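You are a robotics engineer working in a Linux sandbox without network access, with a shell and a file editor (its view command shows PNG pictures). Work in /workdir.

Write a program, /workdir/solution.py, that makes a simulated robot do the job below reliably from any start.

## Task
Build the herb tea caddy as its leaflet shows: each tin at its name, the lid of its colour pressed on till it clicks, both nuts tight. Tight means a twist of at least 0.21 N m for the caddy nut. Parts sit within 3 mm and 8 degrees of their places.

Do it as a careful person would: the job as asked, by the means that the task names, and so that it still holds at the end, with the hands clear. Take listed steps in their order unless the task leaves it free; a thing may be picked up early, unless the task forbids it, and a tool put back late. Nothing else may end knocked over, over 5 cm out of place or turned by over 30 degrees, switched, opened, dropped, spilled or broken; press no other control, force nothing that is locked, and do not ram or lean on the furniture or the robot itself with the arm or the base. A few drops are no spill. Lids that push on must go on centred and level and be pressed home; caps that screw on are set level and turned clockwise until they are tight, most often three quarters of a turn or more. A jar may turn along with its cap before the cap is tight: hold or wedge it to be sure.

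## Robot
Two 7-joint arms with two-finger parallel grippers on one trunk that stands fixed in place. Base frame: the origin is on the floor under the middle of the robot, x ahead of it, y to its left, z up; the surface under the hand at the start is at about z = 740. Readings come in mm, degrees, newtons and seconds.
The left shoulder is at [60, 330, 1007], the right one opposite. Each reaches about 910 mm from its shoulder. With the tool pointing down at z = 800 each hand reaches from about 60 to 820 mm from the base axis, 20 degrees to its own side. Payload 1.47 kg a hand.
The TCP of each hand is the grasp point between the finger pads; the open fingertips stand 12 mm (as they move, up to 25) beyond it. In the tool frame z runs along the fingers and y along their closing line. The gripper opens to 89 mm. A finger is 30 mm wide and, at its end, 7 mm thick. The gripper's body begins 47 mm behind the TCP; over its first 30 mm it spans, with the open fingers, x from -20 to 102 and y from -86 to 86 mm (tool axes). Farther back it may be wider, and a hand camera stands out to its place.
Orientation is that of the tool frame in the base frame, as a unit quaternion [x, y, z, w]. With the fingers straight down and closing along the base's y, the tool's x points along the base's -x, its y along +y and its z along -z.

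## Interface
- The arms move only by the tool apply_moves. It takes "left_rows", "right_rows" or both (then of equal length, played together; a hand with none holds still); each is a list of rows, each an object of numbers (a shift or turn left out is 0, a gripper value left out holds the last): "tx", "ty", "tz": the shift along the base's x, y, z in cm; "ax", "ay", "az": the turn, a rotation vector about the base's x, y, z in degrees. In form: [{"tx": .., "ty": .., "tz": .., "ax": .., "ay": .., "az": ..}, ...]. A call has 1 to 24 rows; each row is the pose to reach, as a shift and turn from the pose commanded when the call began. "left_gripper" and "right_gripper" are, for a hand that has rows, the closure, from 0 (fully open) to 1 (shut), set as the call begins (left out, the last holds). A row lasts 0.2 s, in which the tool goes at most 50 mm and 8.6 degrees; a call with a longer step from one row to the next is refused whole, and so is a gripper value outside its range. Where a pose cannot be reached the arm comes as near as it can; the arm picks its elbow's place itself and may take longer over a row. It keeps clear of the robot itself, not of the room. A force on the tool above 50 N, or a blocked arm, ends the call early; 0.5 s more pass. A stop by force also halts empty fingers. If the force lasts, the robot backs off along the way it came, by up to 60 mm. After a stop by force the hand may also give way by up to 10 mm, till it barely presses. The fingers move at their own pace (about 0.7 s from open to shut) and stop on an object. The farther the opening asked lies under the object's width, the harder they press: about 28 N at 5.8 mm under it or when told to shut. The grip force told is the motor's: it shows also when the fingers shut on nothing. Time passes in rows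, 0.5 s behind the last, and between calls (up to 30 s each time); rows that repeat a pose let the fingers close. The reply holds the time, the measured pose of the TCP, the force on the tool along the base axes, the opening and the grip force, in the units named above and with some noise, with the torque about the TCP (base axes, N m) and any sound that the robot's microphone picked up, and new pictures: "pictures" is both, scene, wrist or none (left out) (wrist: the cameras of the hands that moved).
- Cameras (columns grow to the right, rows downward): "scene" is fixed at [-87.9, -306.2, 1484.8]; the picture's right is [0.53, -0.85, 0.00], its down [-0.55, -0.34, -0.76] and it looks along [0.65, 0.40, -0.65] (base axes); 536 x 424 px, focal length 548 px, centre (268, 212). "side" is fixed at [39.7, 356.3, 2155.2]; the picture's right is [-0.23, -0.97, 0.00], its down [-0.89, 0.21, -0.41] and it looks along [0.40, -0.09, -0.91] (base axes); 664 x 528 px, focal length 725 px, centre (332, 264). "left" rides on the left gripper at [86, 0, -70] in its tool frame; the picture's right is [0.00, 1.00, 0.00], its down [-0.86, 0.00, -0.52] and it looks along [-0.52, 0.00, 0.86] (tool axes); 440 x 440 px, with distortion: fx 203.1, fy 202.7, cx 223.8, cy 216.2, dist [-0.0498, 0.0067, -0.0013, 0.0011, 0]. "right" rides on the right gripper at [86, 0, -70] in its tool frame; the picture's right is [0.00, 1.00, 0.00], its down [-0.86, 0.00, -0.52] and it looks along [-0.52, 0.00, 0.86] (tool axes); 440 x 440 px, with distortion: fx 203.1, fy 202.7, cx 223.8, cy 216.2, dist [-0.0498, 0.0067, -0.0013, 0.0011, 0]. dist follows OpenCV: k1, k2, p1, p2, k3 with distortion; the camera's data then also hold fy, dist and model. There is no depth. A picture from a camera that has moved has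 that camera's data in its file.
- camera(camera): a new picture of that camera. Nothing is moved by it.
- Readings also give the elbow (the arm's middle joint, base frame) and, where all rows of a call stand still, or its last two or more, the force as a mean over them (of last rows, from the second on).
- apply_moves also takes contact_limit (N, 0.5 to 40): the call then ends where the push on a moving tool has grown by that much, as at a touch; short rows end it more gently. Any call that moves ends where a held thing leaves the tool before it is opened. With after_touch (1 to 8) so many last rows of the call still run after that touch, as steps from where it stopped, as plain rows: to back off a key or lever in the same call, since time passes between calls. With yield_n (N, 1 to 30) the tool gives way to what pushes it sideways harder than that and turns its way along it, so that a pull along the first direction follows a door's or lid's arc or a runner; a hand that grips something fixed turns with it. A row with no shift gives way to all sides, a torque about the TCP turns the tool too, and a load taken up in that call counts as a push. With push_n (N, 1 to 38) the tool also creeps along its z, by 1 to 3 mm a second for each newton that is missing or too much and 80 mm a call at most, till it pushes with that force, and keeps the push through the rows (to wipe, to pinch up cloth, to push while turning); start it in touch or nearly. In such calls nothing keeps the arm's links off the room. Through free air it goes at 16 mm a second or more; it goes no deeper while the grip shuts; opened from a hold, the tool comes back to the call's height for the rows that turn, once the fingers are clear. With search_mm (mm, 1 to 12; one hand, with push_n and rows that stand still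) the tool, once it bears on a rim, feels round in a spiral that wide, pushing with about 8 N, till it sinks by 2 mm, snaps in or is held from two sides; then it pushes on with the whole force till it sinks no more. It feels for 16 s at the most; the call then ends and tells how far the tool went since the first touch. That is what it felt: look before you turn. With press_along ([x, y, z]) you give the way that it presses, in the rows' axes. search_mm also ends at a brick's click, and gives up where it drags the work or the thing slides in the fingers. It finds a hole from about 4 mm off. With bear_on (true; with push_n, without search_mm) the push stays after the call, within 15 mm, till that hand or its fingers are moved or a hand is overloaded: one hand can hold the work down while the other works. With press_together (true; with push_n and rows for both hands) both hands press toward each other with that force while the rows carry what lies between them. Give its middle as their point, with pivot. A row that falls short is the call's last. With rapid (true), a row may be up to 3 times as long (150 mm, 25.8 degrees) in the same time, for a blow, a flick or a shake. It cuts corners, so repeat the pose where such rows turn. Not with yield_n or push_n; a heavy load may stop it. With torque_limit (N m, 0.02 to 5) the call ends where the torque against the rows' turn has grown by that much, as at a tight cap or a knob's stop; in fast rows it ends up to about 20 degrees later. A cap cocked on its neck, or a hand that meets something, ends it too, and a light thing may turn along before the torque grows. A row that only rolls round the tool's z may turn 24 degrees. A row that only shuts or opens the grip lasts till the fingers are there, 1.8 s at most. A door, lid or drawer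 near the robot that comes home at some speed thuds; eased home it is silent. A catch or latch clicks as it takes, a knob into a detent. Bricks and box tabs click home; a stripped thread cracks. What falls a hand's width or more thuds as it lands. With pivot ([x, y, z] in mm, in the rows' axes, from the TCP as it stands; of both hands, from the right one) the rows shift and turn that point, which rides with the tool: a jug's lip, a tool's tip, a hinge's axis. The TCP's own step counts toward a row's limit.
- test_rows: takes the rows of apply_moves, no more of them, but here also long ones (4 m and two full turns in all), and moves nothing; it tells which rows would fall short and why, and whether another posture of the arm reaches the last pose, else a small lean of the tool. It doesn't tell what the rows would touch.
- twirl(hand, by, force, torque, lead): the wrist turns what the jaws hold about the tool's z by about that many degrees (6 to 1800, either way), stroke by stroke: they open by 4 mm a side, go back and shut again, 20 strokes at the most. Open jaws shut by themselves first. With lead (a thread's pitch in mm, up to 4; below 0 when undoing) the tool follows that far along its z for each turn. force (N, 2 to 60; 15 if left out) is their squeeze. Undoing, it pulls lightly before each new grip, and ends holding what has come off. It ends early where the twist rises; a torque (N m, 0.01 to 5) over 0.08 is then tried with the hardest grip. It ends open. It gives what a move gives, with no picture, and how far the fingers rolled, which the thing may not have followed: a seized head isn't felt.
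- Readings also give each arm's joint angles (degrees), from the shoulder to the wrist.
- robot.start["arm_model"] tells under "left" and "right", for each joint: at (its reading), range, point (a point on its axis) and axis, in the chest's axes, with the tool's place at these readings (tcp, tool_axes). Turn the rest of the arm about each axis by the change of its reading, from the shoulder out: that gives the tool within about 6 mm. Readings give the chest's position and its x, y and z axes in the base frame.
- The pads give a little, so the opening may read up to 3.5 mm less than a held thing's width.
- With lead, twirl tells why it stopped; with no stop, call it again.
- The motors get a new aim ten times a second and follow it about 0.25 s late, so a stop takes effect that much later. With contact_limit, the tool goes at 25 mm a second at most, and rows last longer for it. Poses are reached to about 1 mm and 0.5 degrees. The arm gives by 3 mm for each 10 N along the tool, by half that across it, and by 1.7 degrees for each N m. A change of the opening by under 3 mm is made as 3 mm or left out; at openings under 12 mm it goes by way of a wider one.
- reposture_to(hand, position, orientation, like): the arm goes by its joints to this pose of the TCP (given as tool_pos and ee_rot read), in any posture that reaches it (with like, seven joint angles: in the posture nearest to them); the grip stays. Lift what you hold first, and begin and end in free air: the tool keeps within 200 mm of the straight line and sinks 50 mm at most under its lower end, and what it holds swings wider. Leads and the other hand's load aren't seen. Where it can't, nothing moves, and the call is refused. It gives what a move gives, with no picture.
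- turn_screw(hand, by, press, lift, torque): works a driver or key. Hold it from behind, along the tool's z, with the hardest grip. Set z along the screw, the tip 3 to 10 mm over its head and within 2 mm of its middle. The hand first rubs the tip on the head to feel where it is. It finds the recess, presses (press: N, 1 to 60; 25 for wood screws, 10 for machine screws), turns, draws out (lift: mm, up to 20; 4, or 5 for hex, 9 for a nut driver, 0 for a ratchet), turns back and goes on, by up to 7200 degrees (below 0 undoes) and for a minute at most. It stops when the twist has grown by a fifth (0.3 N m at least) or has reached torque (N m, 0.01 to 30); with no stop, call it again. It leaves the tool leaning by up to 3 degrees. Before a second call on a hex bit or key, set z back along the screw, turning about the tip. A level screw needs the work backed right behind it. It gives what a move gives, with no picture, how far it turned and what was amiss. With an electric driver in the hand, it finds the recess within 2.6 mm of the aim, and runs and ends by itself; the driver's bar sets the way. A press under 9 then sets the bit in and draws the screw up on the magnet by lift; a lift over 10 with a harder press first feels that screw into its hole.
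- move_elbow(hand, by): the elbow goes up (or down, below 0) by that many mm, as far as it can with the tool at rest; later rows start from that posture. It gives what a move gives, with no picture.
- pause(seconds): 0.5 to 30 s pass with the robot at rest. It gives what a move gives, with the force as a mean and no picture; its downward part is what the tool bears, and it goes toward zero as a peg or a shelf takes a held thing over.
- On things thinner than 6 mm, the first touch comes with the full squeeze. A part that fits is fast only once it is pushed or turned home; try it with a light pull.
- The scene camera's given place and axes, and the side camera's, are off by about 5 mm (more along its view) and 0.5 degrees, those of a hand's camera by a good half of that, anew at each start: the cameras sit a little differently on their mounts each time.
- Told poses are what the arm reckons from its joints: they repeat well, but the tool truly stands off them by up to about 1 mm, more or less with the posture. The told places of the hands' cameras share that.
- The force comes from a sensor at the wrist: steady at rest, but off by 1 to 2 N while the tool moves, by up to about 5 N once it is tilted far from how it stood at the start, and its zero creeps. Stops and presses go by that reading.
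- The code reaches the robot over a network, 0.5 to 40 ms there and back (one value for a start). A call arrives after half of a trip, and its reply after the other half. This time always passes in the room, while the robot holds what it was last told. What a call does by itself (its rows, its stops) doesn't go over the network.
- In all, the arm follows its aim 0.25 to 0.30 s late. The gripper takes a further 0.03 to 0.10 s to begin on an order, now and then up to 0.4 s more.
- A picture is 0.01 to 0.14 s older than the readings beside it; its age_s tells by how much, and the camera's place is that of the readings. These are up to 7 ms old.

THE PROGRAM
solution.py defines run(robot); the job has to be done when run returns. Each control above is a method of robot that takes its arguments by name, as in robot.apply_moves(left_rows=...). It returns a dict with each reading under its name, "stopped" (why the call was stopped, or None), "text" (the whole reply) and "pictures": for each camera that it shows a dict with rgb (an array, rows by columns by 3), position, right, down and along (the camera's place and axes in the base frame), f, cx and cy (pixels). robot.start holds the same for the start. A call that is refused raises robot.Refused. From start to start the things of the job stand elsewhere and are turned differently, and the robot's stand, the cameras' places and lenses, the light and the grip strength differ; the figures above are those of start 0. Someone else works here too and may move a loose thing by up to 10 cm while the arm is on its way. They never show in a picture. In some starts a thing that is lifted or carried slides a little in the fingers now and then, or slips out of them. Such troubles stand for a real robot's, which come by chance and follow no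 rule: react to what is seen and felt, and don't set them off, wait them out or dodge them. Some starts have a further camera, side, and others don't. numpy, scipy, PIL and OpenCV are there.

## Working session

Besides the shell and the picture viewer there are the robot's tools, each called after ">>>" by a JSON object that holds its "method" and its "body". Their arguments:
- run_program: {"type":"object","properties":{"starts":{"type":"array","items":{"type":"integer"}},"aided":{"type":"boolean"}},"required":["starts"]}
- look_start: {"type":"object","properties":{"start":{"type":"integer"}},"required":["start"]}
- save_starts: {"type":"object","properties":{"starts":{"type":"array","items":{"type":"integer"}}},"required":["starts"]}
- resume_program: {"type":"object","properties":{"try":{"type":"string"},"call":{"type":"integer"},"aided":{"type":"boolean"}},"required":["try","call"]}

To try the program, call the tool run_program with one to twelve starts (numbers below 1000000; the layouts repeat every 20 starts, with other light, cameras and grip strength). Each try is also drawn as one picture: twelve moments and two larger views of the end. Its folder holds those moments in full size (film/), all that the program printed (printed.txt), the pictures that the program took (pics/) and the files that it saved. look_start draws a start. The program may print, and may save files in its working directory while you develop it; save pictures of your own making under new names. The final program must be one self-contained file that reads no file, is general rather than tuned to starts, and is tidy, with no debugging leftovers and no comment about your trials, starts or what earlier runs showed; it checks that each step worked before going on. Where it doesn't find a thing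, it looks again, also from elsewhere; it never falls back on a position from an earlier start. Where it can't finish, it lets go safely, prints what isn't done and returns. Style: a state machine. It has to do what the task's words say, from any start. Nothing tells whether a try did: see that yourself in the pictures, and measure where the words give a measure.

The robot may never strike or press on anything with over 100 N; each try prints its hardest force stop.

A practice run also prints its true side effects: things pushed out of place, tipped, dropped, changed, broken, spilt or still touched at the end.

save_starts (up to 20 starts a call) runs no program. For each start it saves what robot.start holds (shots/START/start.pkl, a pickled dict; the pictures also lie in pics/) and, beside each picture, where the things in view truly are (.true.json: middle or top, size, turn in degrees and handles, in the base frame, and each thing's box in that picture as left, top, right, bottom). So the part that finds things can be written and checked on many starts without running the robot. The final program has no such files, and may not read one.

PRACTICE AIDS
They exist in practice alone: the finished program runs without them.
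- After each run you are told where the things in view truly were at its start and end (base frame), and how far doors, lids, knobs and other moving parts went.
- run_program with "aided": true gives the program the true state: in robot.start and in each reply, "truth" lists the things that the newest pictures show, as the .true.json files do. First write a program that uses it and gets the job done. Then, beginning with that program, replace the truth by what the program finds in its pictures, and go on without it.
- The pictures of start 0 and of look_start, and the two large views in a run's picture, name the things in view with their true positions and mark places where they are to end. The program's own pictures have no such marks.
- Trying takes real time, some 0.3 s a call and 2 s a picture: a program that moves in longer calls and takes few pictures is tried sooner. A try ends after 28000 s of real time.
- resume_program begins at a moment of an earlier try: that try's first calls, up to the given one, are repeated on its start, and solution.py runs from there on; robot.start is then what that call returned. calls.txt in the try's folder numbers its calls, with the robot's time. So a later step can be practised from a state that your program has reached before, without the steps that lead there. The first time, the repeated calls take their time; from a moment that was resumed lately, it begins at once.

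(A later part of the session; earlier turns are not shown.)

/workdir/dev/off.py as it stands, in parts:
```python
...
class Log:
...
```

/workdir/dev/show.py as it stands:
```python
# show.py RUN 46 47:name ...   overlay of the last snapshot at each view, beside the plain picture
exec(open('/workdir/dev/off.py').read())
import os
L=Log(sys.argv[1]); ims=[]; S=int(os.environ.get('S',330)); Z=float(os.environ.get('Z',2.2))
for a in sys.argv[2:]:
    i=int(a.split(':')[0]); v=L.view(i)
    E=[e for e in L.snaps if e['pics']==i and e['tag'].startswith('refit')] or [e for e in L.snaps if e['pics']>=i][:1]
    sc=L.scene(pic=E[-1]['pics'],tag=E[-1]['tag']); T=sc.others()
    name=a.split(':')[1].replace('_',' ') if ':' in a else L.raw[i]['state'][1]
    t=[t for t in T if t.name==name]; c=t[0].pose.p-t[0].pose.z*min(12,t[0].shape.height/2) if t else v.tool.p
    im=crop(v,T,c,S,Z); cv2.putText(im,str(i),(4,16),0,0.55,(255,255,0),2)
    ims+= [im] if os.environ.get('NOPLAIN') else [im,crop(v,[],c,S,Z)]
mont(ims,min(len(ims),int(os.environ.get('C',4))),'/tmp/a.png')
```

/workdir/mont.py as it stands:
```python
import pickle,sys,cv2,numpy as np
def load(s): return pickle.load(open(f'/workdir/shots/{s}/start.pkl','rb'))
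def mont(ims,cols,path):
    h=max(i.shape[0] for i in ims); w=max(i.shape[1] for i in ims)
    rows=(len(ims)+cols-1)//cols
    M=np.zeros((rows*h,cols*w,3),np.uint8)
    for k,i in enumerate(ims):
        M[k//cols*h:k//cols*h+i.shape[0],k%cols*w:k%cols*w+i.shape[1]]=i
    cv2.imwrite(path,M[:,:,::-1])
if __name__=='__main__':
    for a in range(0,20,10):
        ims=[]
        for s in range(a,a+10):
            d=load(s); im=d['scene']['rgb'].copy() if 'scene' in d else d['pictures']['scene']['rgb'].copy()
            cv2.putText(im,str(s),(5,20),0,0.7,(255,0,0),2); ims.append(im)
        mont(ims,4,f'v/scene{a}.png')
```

```bash
cd /workdir && for r in 021_start0 021_start34 022_start54 022_start57 029_start60 029_start62 029_start74 022_start42 022_start44 022_start49; do echo "== $r"; grep -v '^ *$' runs/$r/printed.txt | grep -B5 -A0 'TROUBLE.*\(left the\|lost it\)' | grep -v SUMMARY | cut -c1-260 | sed 's/^ *//' ; done | head -150
```

```text
== 021_start0
#53 l n2  -> [626.1 478.5 863.1|91.1/0.4] F[0.0, 0.1, -0.1] T0.00 g27.6/0 
#54 l n18 {'contact_limit': 4} -> [626.8 479.0 793.1|91.0/0.7] F[0.2, 0.2, 0.1] T0.00 g27.6/0 
refit first cross divider v20(16) ok e0.62 c0.85 d[ 0.1 -0.  -0.1] r[ 0.   0.  -0.1] -> [627.0 452.7 786.1|90.8/0.3]
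#56 l n2 {'left_gripper': 1.0} -> [626.6 479.0 792.7|91.0/0.7] F[0.0, 0.2, -0.1] T0.01 g8.1/28 
#57 l n7  -> [626.8 478.9 863.4|91.0/0.8] F[-0.4, 0.1, 0.4] T0.00 g0.0/23 stopped in row 7 (left hand): the held thing left the tool; the commanded pose is now the measured one
!!TROUBLE the first cross divider left the fingers
--
#110 l n2  -> [684.4 -22.6 885.1|-29.9/7.6] F[0.1, 0.0, 0.0] T-0.01 g65.7/0 
#111 l n18 {'contact_limit': 4} -> [692.6 -29.1 817.3|-29.8/8.2] F[0.3, 0.2, 0.3] T-0.01 g65.7/0 
refit pink tin v33(16) ok e0.63 c0.74 d[-0.2  0.1  0.3] r[-0.3 -0.1 -0. ] -> [694.7 -29.7 810.6|-0.1/0.5]
#113 l n2 {'left_gripper': 1.0} -> [692.5 -29.0 816.9|-29.8/8.2] F[0.2, 0.1, 0.3] T-0.01 g45.2/28 
#114 l n7  -> [692.6 -29.2 887.8|-29.8/8.3] F[0.0, 0.2, 0.7] T0.00 g4.0/3 stopped in row 7 (left hand): the held thing left the tool; the commanded pose is now the measured one
!!TROUBLE the pink tin left the fingers
--
refit green tin v96(2) FAIL e0.48 c0.00 d[0. 0. 0.] r[0. 0. 0.] -> [545.4 264.8 811.4|-162.0/2.1]
refit green tin v96(1) ok e0.56 c0.43 d[-2.7 -0.7 -0.5] r[0.3 0.  3.9] -> [542.7 264.2 810.9|-158.1/2.2]
#320 l n2 {'contact_limit': 4} -> [542.6 264.2 814.7|18.3/2.3] F[0.4, 0.1, 0.0] T-0.01 g66.0/0 
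#321 l n2 {'left_gripper': 1.0} -> [542.4 264.4 815.0|18.3/2.4] F[0.5, -0.1, -0.1] T-0.01 g45.6/28 
#322 l n7  -> [543.1 264.7 859.4|18.3/2.6] F[0.3, 0.5, -0.2] T-0.02 g17.2/3 stopped in row 5 (left hand): the held thing left the tool; the commanded pose is now the measured one
!!TROUBLE the green tin left the fingers
== 021_start34
#37 l n2  -> [539.6 511.0 862.9|90.1/0.8] F[-0.3, -0.3, -0.2] T-0.01 g28.0/0 
#38 l n18 {'contact_limit': 4} -> [538.6 510.9 792.5|90.1/0.8] F[0.1, -0.1, -0.1] T-0.01 g28.0/0 
refit long divider v16(16) ok e0.30 c0.89 d[0.2 0.  0.3] r[ 0.2  0.3 -0.1] -> [538.7 510.9 786.1|90.0/1.0]
#40 l n2 {'left_gripper': 1.0} -> [539.0 510.8 792.8|90.2/0.8] F[1.3, -0.2, -0.1] T-0.02 g8.0/28 
#41 l n7  -> [538.6 510.5 845.6|90.2/0.8] F[0.1, -0.1, -0.3] T-0.01 g0.0/23 stopped in row 6 (left hand): the held thing left the tool; the commanded pose is now the measured one
!!TROUBLE the long divider left the fingers
== 022_start54
#456 l n18 {'contact_limit': 4} -> [631.0 -7.3 812.6|-31.0/0.2] F[-0.3, 0.4, 0.3] T-0.02 g66.0/0 
refit blue tin v99(3) ok e0.75 c0.77 d[-0.2  0.1  0.8] r[0.3 0.2 0. ] -> [629.2 -8.3 810.2|-150.8/0.4]
true blue tin d[1.  1.8 1.2] tilt0(0) yaw0.0 
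#458 l n2 {'left_gripper': 1.0} -> [630.8 -7.7 813.2|-31.0/0.2] F[-0.3, 0.2, 0.3] T-0.02 g46.0/28 
#460 l n7  -> [630.5 -8.3 883.2|-30.9/0.1] F[-0.4, 0.4, 0.1] T-0.03 g0.0/22 stopped in row 7 (left hand): the held thing left the tool; the commanded pose is now the measured one
!!TROUBLE the blue tin left the fingers
== 022_start57
true blue lid d[ 0.3  2.  -0.2] tilt-1(16) yaw0.0 
#551 r n2 {'right_gripper': 1.0} -> [535.5 -242.6 773.2|-29.3/12.0] F[0.1, -0.1, -0.2] T0.03 g49.3/28 
#553 r n7  -> [535.4 -242.9 843.0|-29.3/12.0] F[0.0, -0.2, -0.1] T0.03 g49.3/27 
AIM: blue lid  (call 553, pic 143, clock 1040, cpu 166)
#554 r n15  -> [480.0 -48.1 872.0|34.2/8.5] F[0.6, 0.2, 0.0] T0.03 g5.6/3 heard: thud|stopped in row 13 (right hand): the held thing left the tool; the commanded pose is now the measured one
!!TROUBLE the blue lid left the fingers
== 029_start60
true long divider d[ 0.1 -1.4  0.2] tilt0(0) yaw-0.0 
#39 l n2 {'left_gripper': 1.0} -> [547.0 521.8 791.8|90.6/0.2] F[0.1, 0.6, 0.3] T0.00 g8.0/28 
#40 l n7  -> [546.6 522.1 861.8|90.6/0.2] F[-0.1, 0.6, -0.3] T0.00 g8.0/28 
AIM: long divider  (call 40, pic 16, clock 97, cpu 77)
#41 l n16  -> [547.3 482.0 888.2|80.6/0.2] F[-0.1, 0.6, 0.2] T-0.01 g0.0/22 heard: thud|stopped in row 4 (left hand): the held thing left the tool; the commanded pose is now the measured one
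!!TROUBLE the long divider left the fingers
== 029_start62
refit purple tin v88(1) ok e0.81 c0.86 d[-1.1 -0.1  0. ] r[0. 0. 0.] -> [508.7 -24.4 800.0|-146.0/0.0]
true purple tin d[-0.3  1.6  0. ] tilt0(0) yaw0.0 
#315 l n1 {'contact_limit': 4} -> [509.6 -24.8 803.9|-40.9/0.3] F[0.0, -0.2, -0.1] T0.02 g66.1/0 
#316 l n2 {'left_gripper': 1.0} -> [509.6 -24.8 804.0|-40.9/0.3] F[0.0, -0.2, -0.1] T0.02 g45.8/28 
#317 l n7  -> [509.5 -23.9 873.7|-40.9/0.3] F[-0.2, 0.1, -0.2] T0.02 g0.0/7 stopped in row 7 (left hand): the held thing left the tool; the commanded pose is now the measured one
!!TROUBLE the purple tin left the fingers
== 029_start74
true long divider d[-0.3  0.1  1. ] tilt0(0) yaw-0.0 
refit long divider v16(1) ok e0.66 c0.86 d[ 0.3 -0.3 -0. ] r[-0.  -0.   0.1] -> [539.9 509.7 786.3|90.1/0.4]
true long divider d[-0.  -0.2  1. ] tilt0(0) yaw0.1 
#39 l n2 {'left_gripper': 1.0} -> [539.5 509.6 793.1|89.9/0.4] F[0.4, 0.6, 0.3] T-0.01 g8.1/28 
#40 l n7  -> [539.5 509.7 832.2|89.8/0.5] F[-0.2, -0.2, 0.0] T0.00 g0.0/23 stopped in row 5 (left hand): the held thing left the tool; the commanded pose is now the measured one
!!TROUBLE the long divider left the fingers
--
#440 l n1 {'contact_limit': 4} -> [586.6 -167.2 777.2|-46.3/8.1] F[-0.3, 0.7, 0.3] T-0.02 g69.2/0 
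#441 l n2 {'left_gripper': 1.0} -> [586.2 -167.3 776.6|-46.1/8.1] F[-0.6, 0.7, 0.2] T-0.01 g49.1/28 
#442 l n7  -> [585.8 -167.5 847.3|-46.1/8.1] F[-0.4, 0.7, 0.0] T-0.01 g49.1/27 
AIM: blue lid  (call 442, pic 108, clock 790, cpu 114)
#443 l n19  -> [573.4 -54.5 873.0|-13.8/5.6] F[-0.6, 0.4, 0.3] T-0.01 g0.0/23 heard: thud|stopped in row 7 (left hand): the held thing left the tool; the commanded pose is now the measured one
!!TROUBLE the blue lid left the fingers
== 022_start42
#707 l n18 {'contact_limit': 4} -> [521.6 -115.3 776.9|-44.1/9.2] F[-0.5, 0.3, 0.3] T0.03 g47.6/0 
refit first nut v202(4) ok e0.80 c0.70 d[ 0.6 -0.8  1.6] r[-3.  -3.7 -0.1] -> [521.3 -114.0 764.7|121.0/4.5]
#709 l n1 {'contact_limit': 4} -> [521.8 -115.4 778.4|-44.1/9.1] F[-0.8, 0.3, 0.0] T0.01 g47.6/0 
#710 l n2 {'left_gripper': 1.0} -> [521.9 -115.4 778.5|-44.1/9.1] F[-0.7, 0.4, 0.3] T0.01 g26.9/28 
#712 l n7  -> [521.4 -115.8 848.5|-44.1/9.1] F[-0.5, 0.1, 0.0] T0.02 g0.0/23 stopped in row 7 (left hand): the held thing left the tool; the commanded pose is now the measured one
!!TROUBLE the first nut left the fingers
--
#946 l n1 {'contact_limit': 4} -> [735.2 149.9 828.9|9.3/4.0] F[-0.4, 0.2, -1.1] T0.03 g47.6/0 
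#947 l n2 {'left_gripper': 1.0} -> [735.1 151.8 829.4|9.3/4.3] F[0.5, 2.5, -0.9] T0.08 g28.1/28 
#949 l n7  -> [732.1 147.4 891.6|8.9/3.5] F[-2.7, -1.3, -10.8] T0.07 g28.1/28 
AIM: first nut  (call 949, pic 217, clock 1900, cpu 177)
#950 l n15  -> [717.2 126.7 931.8|4.8/4.6] F[-0.3, 0.0, -1.0] T0.02 g0.0/20 heard: thud|stopped in row 3 (left hand): the held thing left the tool; the commanded pose is now the measured one
!!TROUBLE the first nut left the fingers
== 022_start44
#936 l n10 {'left_gripper': 0.61} -> [672.5 199.5 825.4|18.5/0.5] F[0.3, -0.7, 0.7] T0.00 g34.1/0 
#937 l n2 {'left_gripper': 1.0} -> [673.2 198.6 825.9|18.3/0.6] F[2.4, -1.9, 1.2] T-0.02 g27.9/28 
#938 l n9 {'torque_limit': 0.3} -> [673.6 201.6 825.7|-35.2/0.4] F[2.2, 1.1, 1.4] T0.06 g27.9/28 
#939 l n10 {'left_gripper': 0.61} -> [672.5 199.3 826.2|18.6/0.4] F[1.8, 0.2, 2.3] T-0.04 g34.1/0 
#940 l n2 {'left_gripper': 1.0} -> [671.5 200.3 824.9|17.4/0.6] F[0.4, 2.3, 1.7] T-0.69 g31.2/28 
!!TROUBLE the fingers lost it
--
refit second nut v205(1) ok e0.55 c0.46 d[0.2 0.  0.3] r[-0.   0.1  0. ] -> [670.1 199.0 844.2|171.5/0.6]
refit box v205(1) FAIL e0.15 c0.34 d[0. 0. 0.] r[0. 0. 0.] -> [547.7 215.7 790.8|171.4/0.1]
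true box d[ -3.3  -0.3 -10.2] yaw0.4
The box is not where it was.
#960 l n19  -> [621.6 205.3 954.4|-47.8/2.5] F[-0.1, -0.2, 0.9] T0.00 g0.0/23 heard: thud|stopped in row 9 (left hand): the held thing left the tool; the commanded pose is now the measured one
!!TROUBLE the second nut left the fingers
== 022_start49
#1003 l n10 {'left_gripper': 0.61} -> [475.1 141.3 825.0|4.0/2.7] F[0.7, -1.7, 0.8] T-0.03 g33.8/0 
#1004 l n2 {'left_gripper': 1.0} -> [473.9 142.7 825.5|3.9/2.9] F[-2.8, 0.7, 2.9] T-0.06 g28.1/28 
#1005 l n9 {'torque_limit': 0.3} -> [472.7 139.5 825.2|-50.1/2.8] F[-2.8, -0.6, 4.0] T0.04 g27.7/28 
#1006 l n10 {'left_gripper': 0.61} -> [474.6 139.8 823.6|4.0/2.5] F[0.5, -1.5, 0.7] T-0.03 g33.8/0 
#1007 l n2 {'left_gripper': 1.0} -> [474.6 140.6 824.0|3.0/2.4] F[1.1, 0.4, 1.6] T-0.69 g31.3/28 
!!TROUBLE the fingers lost it
--
#1019 l n1 {'contact_limit': 4} -> [465.7 144.4 829.5|-35.4/1.4] F[0.4, -1.5, 0.5] T-0.03 g47.2/0 
#1020 l n2 {'left_gripper': 1.0} -> [465.9 144.7 829.6|-35.3/1.4] F[-0.2, 1.1, 3.1] T-0.01 g27.4/28 
#1022 l n7  -> [466.0 143.9 898.9|-35.3/1.6] F[2.7, -2.4, -9.6] T-0.02 g26.6/28 
AIM: second nut  (call 1022, pic 266, clock 2000, cpu 206)
#1023 l n13  -> [614.1 203.5 921.6|-15.2/6.7] F[0.5, -1.4, 0.4] T-0.01 g0.0/21 heard: thud|stopped in row 7 (left hand): the held thing left the tool; the commanded pose is now the measured one
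!!TROUBLE the second nut left the fingers
```

```bash
cd /workdir && export OMP_NUM_THREADS=1 OPENBLAS_NUM_THREADS=1; W=190 ./lg 029_start62 'purple tin left' 75 | grep -v '^#.* n[0-9]* *->' | cut -c1-170 | head -60
```

```text
plan purple tin left tool [510.3 -25.6 804.2|-40.9/0.0] tw177 slack144 pitch0 gap66 spot None 0.2s
#310 l n17 {gr0.26} -> [510.3 -25.9 874.4|-40.9/0.3] F[0.0, -0.1, 0.2] T0.02 g66.1/0 
refit purple tin v87(1) ok e0.82 c0.80 d[-0.4  1.3 -0. ] r[ 0. -0. -0.] -> [509.9 -24.3 800.0|-146.0/0.0]
true purple tin d[ 0.9  1.7 -0. ] tilt0(0) yaw0.0 
PICK: purple tin  (t 592)
#313 l n11 {cl4} -> [510.2 -24.2 803.6|-40.9/0.3] F[-0.1, -0.3, -0.1] T0.02 g66.1/0 
refit purple tin v88(1) ok e0.81 c0.86 d[-1.1 -0.1  0. ] r[0. 0. 0.] -> [508.7 -24.4 800.0|-146.0/0.0]
true purple tin d[-0.3  1.6  0. ] tilt0(0) yaw0.0 
#315 l n1 {cl4} -> [509.6 -24.8 803.9|-40.9/0.3] F[0.0, -0.2, -0.1] T0.02 g66.1/0 
#316 l n2 {gr1.0} -> [509.6 -24.8 804.0|-40.9/0.3] F[0.0, -0.2, -0.1] T0.02 g45.8/28 
!!TROUBLE the purple tin left the fingers
purple tin: the purple tin left the fingers
RECOVER: purple tin  (t 600)
SEARCH: purple tin  (t 601)
#320 r n15 {gr0.0} -> [508.6 -23.1 979.4|-75.8/0.2] F[-0.1, -0.2, 0.8] T0.00 g88.9/0 
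#322 r n17 {gr0.0} -> [508.8 -23.6 979.9|34.7/0.2] F[0.0, 0.2, 0.6] T0.01 g88.9/0 
#324 r n17 {gr0.0} -> [508.7 -23.2 980.1|144.4/0.1] F[0.0, 0.2, 0.3] T0.01 g88.9/0 
refit box v91(3) ok e0.37 c0.74 d[ 0.1 -0.5 -0. ] r[ 0.  -0.  -0.2] -> [625.0 116.1 790.2|21.5/0.2]
true box d[1.  1.1 1.2] yaw-0.5
find purple tin e0.53 c0.61 [471.1 -35.8 758.8|-161.4/90.0] 2s
LOCATE: purple tin  (t 617)
plan purple tin left tool [455.8 -41.4 768.6|-159.8/50.0] tw63 slack57 pitch40 gap66 spot [509.4 225.7 800.0|-118.1/0.0] 8.0s
#328 l n22 {gr0.26} -> [440.2 150.8 930.3|-102.9/33.8] F[-0.4, -0.6, -0.4] T0.00 g66.1/0 
#329 l n12 {gr0.26} -> [505.6 -22.7 814.0|-159.6/50.2] F[-0.9, -1.0, -0.5] T-0.06 g66.1/0 
refit purple tin v92(4) ok e0.46 c0.54 d[ 0.2  0.7 -0.6] r[-0.1  0.2  0.8] -> [471.3 -35.1 758.2|-158.3/89.8]
true purple tin d[ 6.3  2.2 -4.6] tilt-0(90) yaw0.0 MISS
refit purple tin v92(1) ok e0.46 c0.54 d[-0.   0.5  0. ] r[-0.   0.   0.6] -> [471.3 -34.6 758.2|-157.7/89.8]
true purple tin d[ 6.4  2.4 -4.6] tilt-0(90) yaw0.0 MISS
PICK: purple tin  (t 643)
#332 l n11 {cl4} -> [456.2 -40.6 767.7|-158.6/50.1] F[-1.0, -1.1, -0.5] T-0.05 g66.1/0 
refit purple tin v93(5) FAIL e0.24 c0.41 d[0. 0. 0.] r[0. 0. 0.] -> [471.3 -34.6 758.2|-157.7/89.8]
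true purple tin d[ 6.4  2.4 -4.6] tilt-0(90) yaw0.0 MISS
refit purple tin v93(1) ok e0.43 c0.54 d[-4.9 -2.7  0. ] r[-0.   0.  -0.7] -> [466.4 -37.3 758.2|-158.4/89.8]
true purple tin d[ 1.4  0.1 -4.6] tilt-0(90) yaw0.0 MISS
#334 l n3 {cl4} -> [451.2 -43.1 768.5|-158.6/50.2] F[-1.0, -1.0, -0.7] T-0.05 g66.1/0 
#335 l n2 {gr1.0} -> [451.4 -42.9 768.6|-158.0/50.2] F[-0.9, -1.4, -0.6] T-0.08 g45.1/28 
AIM: purple tin  (t 652)
refit purple tin v94(1) ok e0.42 c0.36 d[ 1.9 -0.  -4. ] r[ 0.   0.4 -0. ] -> [511.2 229.4 871.7|-118.1/0.6]
true purple tin d[0.2 0.7 1.7] tilt-179(180) yaw0.0 MISS
SET_DOWN: purple tin  (t 661)
#341 l n15 {cl3} -> [512.6 231.4 784.2|61.8/40.4] F[-0.1, -0.8, -0.9] T0.02 g45.1/28 row 11 TOUCH
#342 l n2 {gr0.26} -> [512.6 231.4 784.2|61.8/40.4] F[-0.4, -0.7, -1.0] T0.03 g66.5/0 
refit purple tin v95(1) ok e0.45 c0.55 d[-1.5 -2.8  0. ] r[-0. -0. -0.] -> [507.9 223.0 800.0|-118.1/0.0]
true purple tin d[-2.1 -2.   0. ] tilt-180(180) yaw0.0 MISS
LOCATE: purple tin  (t 668)
plan purple tin left tool [507.9 223.0 804.2|-13.1/0.0] tw180 slack257 pitch0 gap66 spot None 0.2s
#345 l n16 {gr0.26} -> [508.0 222.6 874.7|-13.1/0.1] F[-0.1, -0.3, -0.2] T0.01 g66.5/0 
refit purple tin v96(1) ok e0.53 c0.51 d[-0.9  5.3  0. ] r[ 0. -0.  0.] -> [507.0 228.3 800.0|-118.1/0.0]
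true purple tin d[-3.   3.3  0. ] tilt-180(180) yaw0.0 MISS
plan purple tin left tool [507.0 228.3 804.2|-13.1/0.0] tw180 slack259 pitch0 gap66 spot None 0.2s
#347 l n2 {gr0.26} -> [507.5 228.2 873.7|-13.0/0.0] F[0.1, -0.4, -0.2] T0.01 g66.5/0 
refit purple tin v97(1) ok e0.50 c0.51 d[-0.3 -0.4  0. ] r[ 0. -0.  0.] -> [506.7 227.9 800.0|-118.1/0.0]
true purple tin d[-3.3  2.9  0. ] tilt-180(180) yaw0.0 MISS
PICK: purple tin  (t 674)
#350 l n11 {cl4} -> [506.4 227.2 803.7|-13.1/0.0] F[0.2, -0.3, -0.2] T0.02 g66.5/0 
refit purple tin v98(1) ok e0.41 c0.56 d[-0.5  0.   0. ] r[-0.  0. -0.] -> [506.2 227.9 800.0|-118.1/0.0]
true purple tin d[-3.8  2.9  0. ] tilt-180(180) yaw0.0 MISS
#352 l n2 {gr1.0} -> [506.4 227.5 804.1|-13.1/0.1] F[0.2, -0.5, -0.2] T0.02 g45.5/28 
AIM: purple tin  (t 682)
```

```bash
cd /workdir && export OMP_NUM_THREADS=1 OPENBLAS_NUM_THREADS=1; NOPLAIN=1 S=330 Z=3.2 C=4 python dev/show.py 029_start62 89:purple_tin 90:purple_tin 91:purple_tin 92 93 95 96 88
```

```text
(no output)
```

View /tmp/a.png

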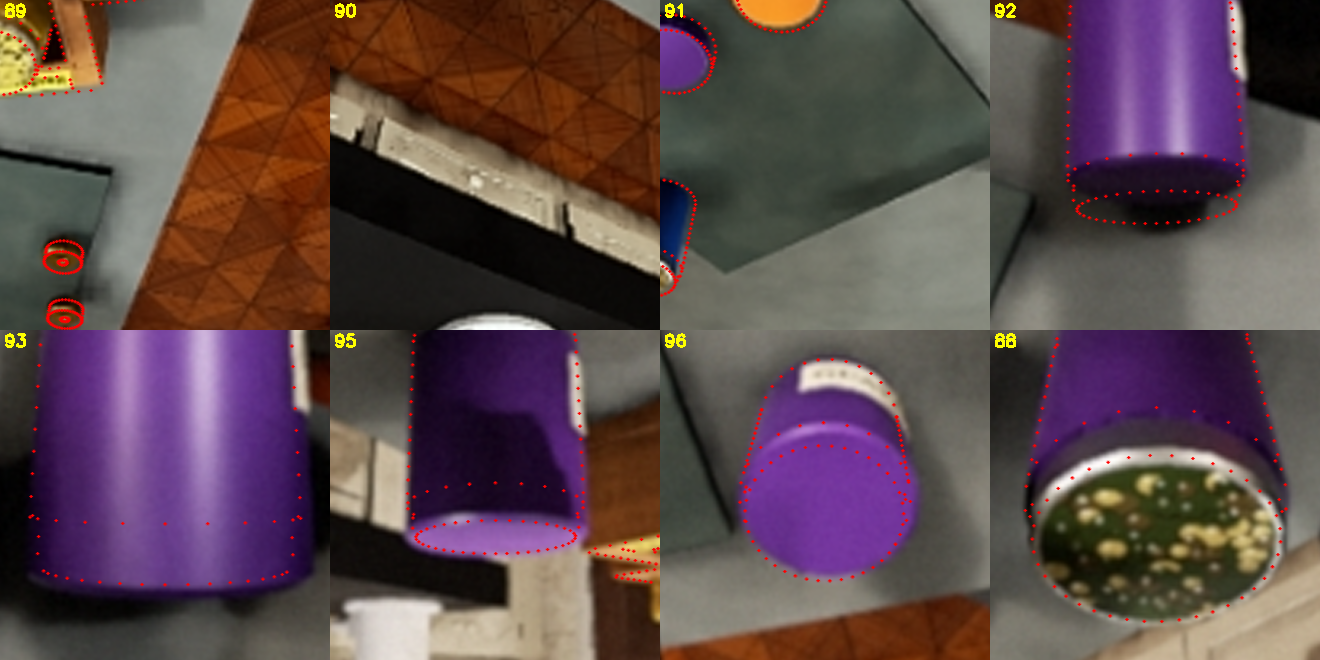

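```bash
cd /workdir && export OMP_NUM_THREADS=1 OPENBLAS_NUM_THREADS=1; W=170 ./lg 029_start62 'LOCATE: pink tin' 62 | cut -c1-150 | sed 's/the commanded pose.*//' | head -62; NOPLAIN=1 S=400 Z=2.0 C=3 python dev/show.py 029_start60 17:long_divider 18:long_divider 19:long_divider; W=170 ./lg 029_start60 'SEARCH' 12 | grep -v '^#'
```

```text
LOCATE: pink tin  (t 215)
plan pink tin right tool [754.9 -117.4 798.3|30.1/8.1] tw193 slack26 pitch8 gap66 spot [509.4 -26.3 800.0|-145.9/0.0] 2.0s
#105 l n17  -> [299.8 519.7 1059.7|38.4/0.2] F[0.0, -0.4, -0.1] T0.02 g88.9/0 
#106 r n17 {gr0.26} -> [746.4 -121.5 868.2|30.2/8.2] F[0.3, 0.1, 0.7] T0.01 g66.1/0 
refit pink tin v29(15) ok e0.70 c0.82 d[ 0.  -0.1 -0.1] r[0.  0.1 0. ] -> [756.7 -116.3 811.2|0.1/0.2]
true pink tin d[1.8 1.6 2.2] tilt0(0) yaw0.0 
refit pink tin v29(1) ok e0.63 c0.84 d[-0.2 -0.3 -0. ] r[ 0.   0.  -0.1] -> [756.5 -116.6 811.2|-0.0/0.2]
true pink tin d[1.6 1.3 2.2] tilt0(0) yaw0.0 
PICK: pink tin  (t 225)
#108 r n4  -> [750.0 -120.5 837.9|30.2/8.1] F[0.0, -0.1, 0.3] T0.01 g66.1/0 
#109 r n11 {cl4} -> [755.2 -118.0 798.1|30.1/8.1] F[-0.3, 0.2, 0.1] T0.01 g66.1/0 
refit pink tin v30(16) ok e0.49 c0.66 d[ 0.3  0.2 -0.4] r[-0.1  0.1 -0. ] -> [756.8 -116.5 810.8|-0.0/0.2]
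true pink tin d[1.9 1.5 1.8] tilt0(0) yaw0.0 
refit pink tin v30(1) ok e0.56 c0.68 d[-0.3 -0.7 -0. ] r[-0.  0. -1.] -> [756.5 -117.1 810.8|-1.0/0.2]
true pink tin d[1.6 0.8 1.8] tilt0(0) yaw0.0 
#111 r n2 {gr1.0} -> [755.1 -118.0 798.8|29.9/8.2] F[0.2, -0.1, 1.0] T0.02 g45.5/28 
#112 r n7  -> [754.8 -117.9 868.3|29.9/8.2] F[0.1, 0.0, 0.1] T0.01 g45.5/28 
AIM: pink tin  (t 233)
#113 r n12  -> [508.1 -27.8 857.1|34.0/8.1] F[0.0, -0.3, 0.0] T0.02 g45.5/28 
refit pink tin v31(1) ok e0.76 c0.66 d[-0.8  0.   2.2] r[-0.  -0.1 -0. ] -> [509.0 -27.3 867.4|-146.0/0.2]
true pink tin d[ 0.9 -0.2  0.4] tilt0(0) yaw0.0 
SET_DOWN: pink tin  (t 236)
#115 r n3  -> [508.6 -27.0 815.1|34.0/8.1] F[0.0, -0.1, 0.0] T0.02 g45.5/28 
#116 r n15 {cl3} -> [509.1 -26.5 789.8|34.0/8.2] F[0.0, 0.1, 1.0] T0.01 g45.5/28 row 12 TOUCH
#117 r n2 {gr0.26} -> [509.1 -26.5 789.9|34.0/8.2] F[-0.1, -0.1, 0.7] T0.01 g65.1/0 
#118 r n7  -> [500.8 -32.3 859.4|33.9/8.3] F[-0.3, -0.3, 0.1] T0.02 g65.1/0 
refit pink tin v32(1) ok e0.79 c0.81 d[ 0.9  0.9 -0. ] r[-0. -0. -0.] -> [510.3 -25.4 800.0|-145.9/0.0]
true pink tin d[ 1.3  0.6 -0. ] tilt0(0) yaw0.0 
LOCATE: pink tin  (t 244)
plan pink tin left tool [510.3 -25.4 804.2|-40.9/0.0] tw177 slack144 pitch0 gap66 spot None 0.1s
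#120 r n18  -> [299.6 -520.1 1060.6|-38.6/0.2] F[0.0, 0.0, 0.3] T0.01 g65.1/0 
#121 l n17 {gr0.26} -> [510.3 -25.9 874.1|-41.0/0.1] F[0.0, -0.1, -0.2] T0.01 g66.1/0 
refit pink tin v33(1) FAIL e0.03 c0.00 d[0. 0. 0.] r[0. 0. 0.] -> [510.3 -25.4 800.0|-145.9/0.0]
true pink tin d[ 46.3 -20.4  -0. ] tilt0(0) yaw0.0 MISS
SEARCH: pink tin  (t 253)
#123 l n17  -> [299.4 520.8 1060.4|38.2/0.0] F[0.2, -0.1, -0.5] T0.02 g66.1/0 
#124 r n15 {gr0.0} -> [510.7 -25.3 979.7|-75.8/0.3] F[-0.3, -0.2, 0.3] T0.02 g88.9/0 
#126 r n17 {gr0.0} -> [510.8 -25.1 979.5|34.0/0.1] F[0.0, -0.3, 0.4] T0.01 g88.9/0 
#128 r n17 {gr0.0} -> [510.6 -25.6 979.8|144.1/0.3] F[0.4, -0.3, 0.6] T0.02 g88.9/0 
refit box v36(3) ok e0.72 c0.71 d[-1.7 -1.3 -0. ] r[-0.  -0.  -0.2] -> [622.8 115.5 790.2|21.7/0.2]
true box d[-1.2  0.5  1.2] yaw-0.3
find pink tin e0.78 c0.94 [462.4 -4.9 793.2|0.1/1.2] 1s
LOCATE: pink tin  (t 269)
plan pink tin left tool [462.3 -4.9 797.4|-44.9/1.2] tw175 slack199 pitch0 gap66 spot None 0.1s
#130 r n22  -> [333.5 -441.4 1047.3|-4.6/0.2] F[0.1, -0.5, 0.4] T0.01 g88.9/0 
#131 r n6  -> [299.8 -520.0 1060.2|-38.4/0.1] F[0.1, 0.1, 0.4] T0.01 g88.9/0 
#132 l n17 {gr0.26} -> [460.8 -5.1 866.9|-44.7/1.1] F[0.0, 0.0, -0.1] T0.01 g66.1/0 
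refit pink tin v37(4) ok e0.38 c0.76 d[-0.1 -0.1  0.7] r[ 1.  -0.3  0. ] -> [462.3 -5.0 793.9|0.1/1.8]
true pink tin d[-0.9  0.5 -6.1] tilt2(0) yaw0.0 MISS
refit pink tin v37(1) ok e0.61 c0.93 d[-0.7  4.2  0. ] r[-0.   0.  -0.1] -> [461.6 -0.8 793.9|-0.0/1.8]
true pink tin d[-1.7  4.8 -6.1] tilt2(0) yaw0.0 MISS
plan pink tin left tool [461.5 -0.8 798.1|-45.0/1.8] tw174 slack200 pitch0 gap66 spot None 0.1s
#134 l n2 {gr0.26} -> [460.3 -1.7 868.0|-45.1/1.7] F[0.0, -0.2, -0.3] T0.01 g66.1/0 
refit pink tin v38(1) ok e0.64 c0.95 d[ 0.4 -0.   0. ] r[-0.   0.   0.5] -> [462.0 -0.8 793.9|0.5/1.8]
true pink tin d[-1.3  4.8 -6.1] tilt2(0) yaw0.0 MISS
PICK: pink tin  (t 282)
#136 l n4  -> [460.4 -1.8 838.1|-44.6/1.7] F[0.1, -0.3, -0.1] T0.02 g66.1/0 
#137 l n11 {cl4} -> [461.6 -1.3 798.2|-44.6/1.7] F[-0.1, 0.0, -0.2] T0.02 g66.1/0 
refit pink tin v39(1) ok e0.48 c0.80 d[-1.9  1.6  0. ] r[-0.   0.  -0.2] -> [460.1 0.8 793.9|0.3/1.8]
true pink tin d[-3.1  6.4 -6.1] tilt2(0) yaw0.0 MISS
#139 l n1 {cl4} -> [459.7 0.5 797.8|-44.6/1.7] F[-0.2, 0.0, -0.3] T0.02 g66.1/0 
#140 l n2 {gr1.0} -> [459.9 0.4 798.1|-44.7/1.7] F[0.0, 0.1, -0.3] T0.02 g45.8/28 
SEARCH: long divider  (t 101)
refit box v19(3) ok e0.87 c0.60 d[-0.1  0.2 -0. ] r[ 0. -0. -0.] -> [554.1 237.9 789.3|18.2/0.1]
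true box d[0.1 0.9 0.3] yaw0.2
find long divider e0.58 c0.76 [542.4 522.7 760.1|91.8/89.9] 2s
LOCATE: long divider  (t 115)
!!TROUBLE there is no way to take the long divider
long divider: there is no way to take the long divider
RECOVER: long divider  (t 115)
```

View /tmp/a.png

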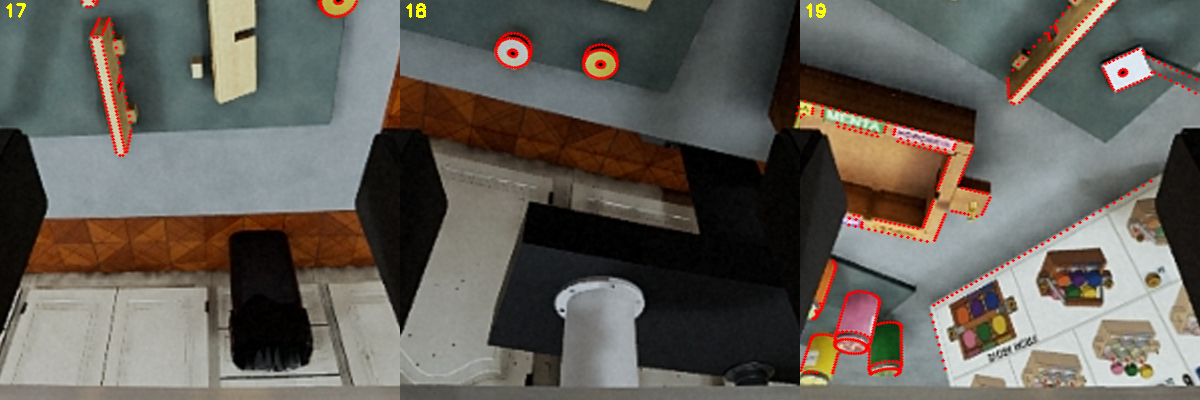

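```bash
cd /workdir && export OMP_NUM_THREADS=1 OPENBLAS_NUM_THREADS=1; python - <<'E'
exec(open('/workdir/dev/off.py').read())
L=Log('029_start60')
for i in (16,19):
    for e in L.raw[i]['truth']:
        if 'divider' in e['name'] or 'stand' in e['name'] or 'mat' in e['name']: print(i,{k:v for k,v in e.items() if k!='box'})
print(sorted({e['name'] for i in L.raw for e in L.raw[i]['truth']}))
E
```

```text
16 {'name': 'long divider', 'centre': [547.0, 523.0, 767.0], 'size': [179.0, 8.0, 37.0], 'yaw': -89.0, 'tilt': 0, 'foot_top_z': [749.0, 786.0]}
16 {'name': 'cross divider', 'centre': [626.0, 596.0, 767.0], 'size': [119.0, 8.0, 37.0], 'yaw': -89.0, 'tilt': 0, 'foot_top_z': [749.0, 786.0]}
16 {'name': 'cross divider', 'centre': [628.0, 452.0, 767.0], 'size': [119.0, 8.0, 37.0], 'yaw': -89.0, 'tilt': 0, 'foot_top_z': [749.0, 786.0]}
19 {'name': 'long divider', 'centre': [525.0, 522.0, 761.0], 'size': [179.0, 8.0, 37.0], 'yaw': -88.0, 'tilt': 115, 'foot_top_z': [748.0, 773.0]}
19 {'name': 'cross divider', 'centre': [626.0, 596.0, 767.0], 'size': [119.0, 8.0, 37.0], 'yaw': -89.0, 'tilt': 0, 'foot_top_z': [749.0, 786.0]}
19 {'name': 'cross divider', 'centre': [628.0, 452.0, 767.0], 'size': [119.0, 8.0, 37.0], 'yaw': -89.0, 'tilt': 0, 'foot_top_z': [749.0, 786.0]}
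['aniseed tin', 'blue tin lid', 'caddy handle', 'chamomile tin', 'cross divider', 'green tin lid', 'guayusa tin', 'herb caddy box', 'horchata tin', 'long divider', 'mint tin', 'pink tin lid', 'purple tin lid', 'verbena tin', 'yellow tin lid']
```

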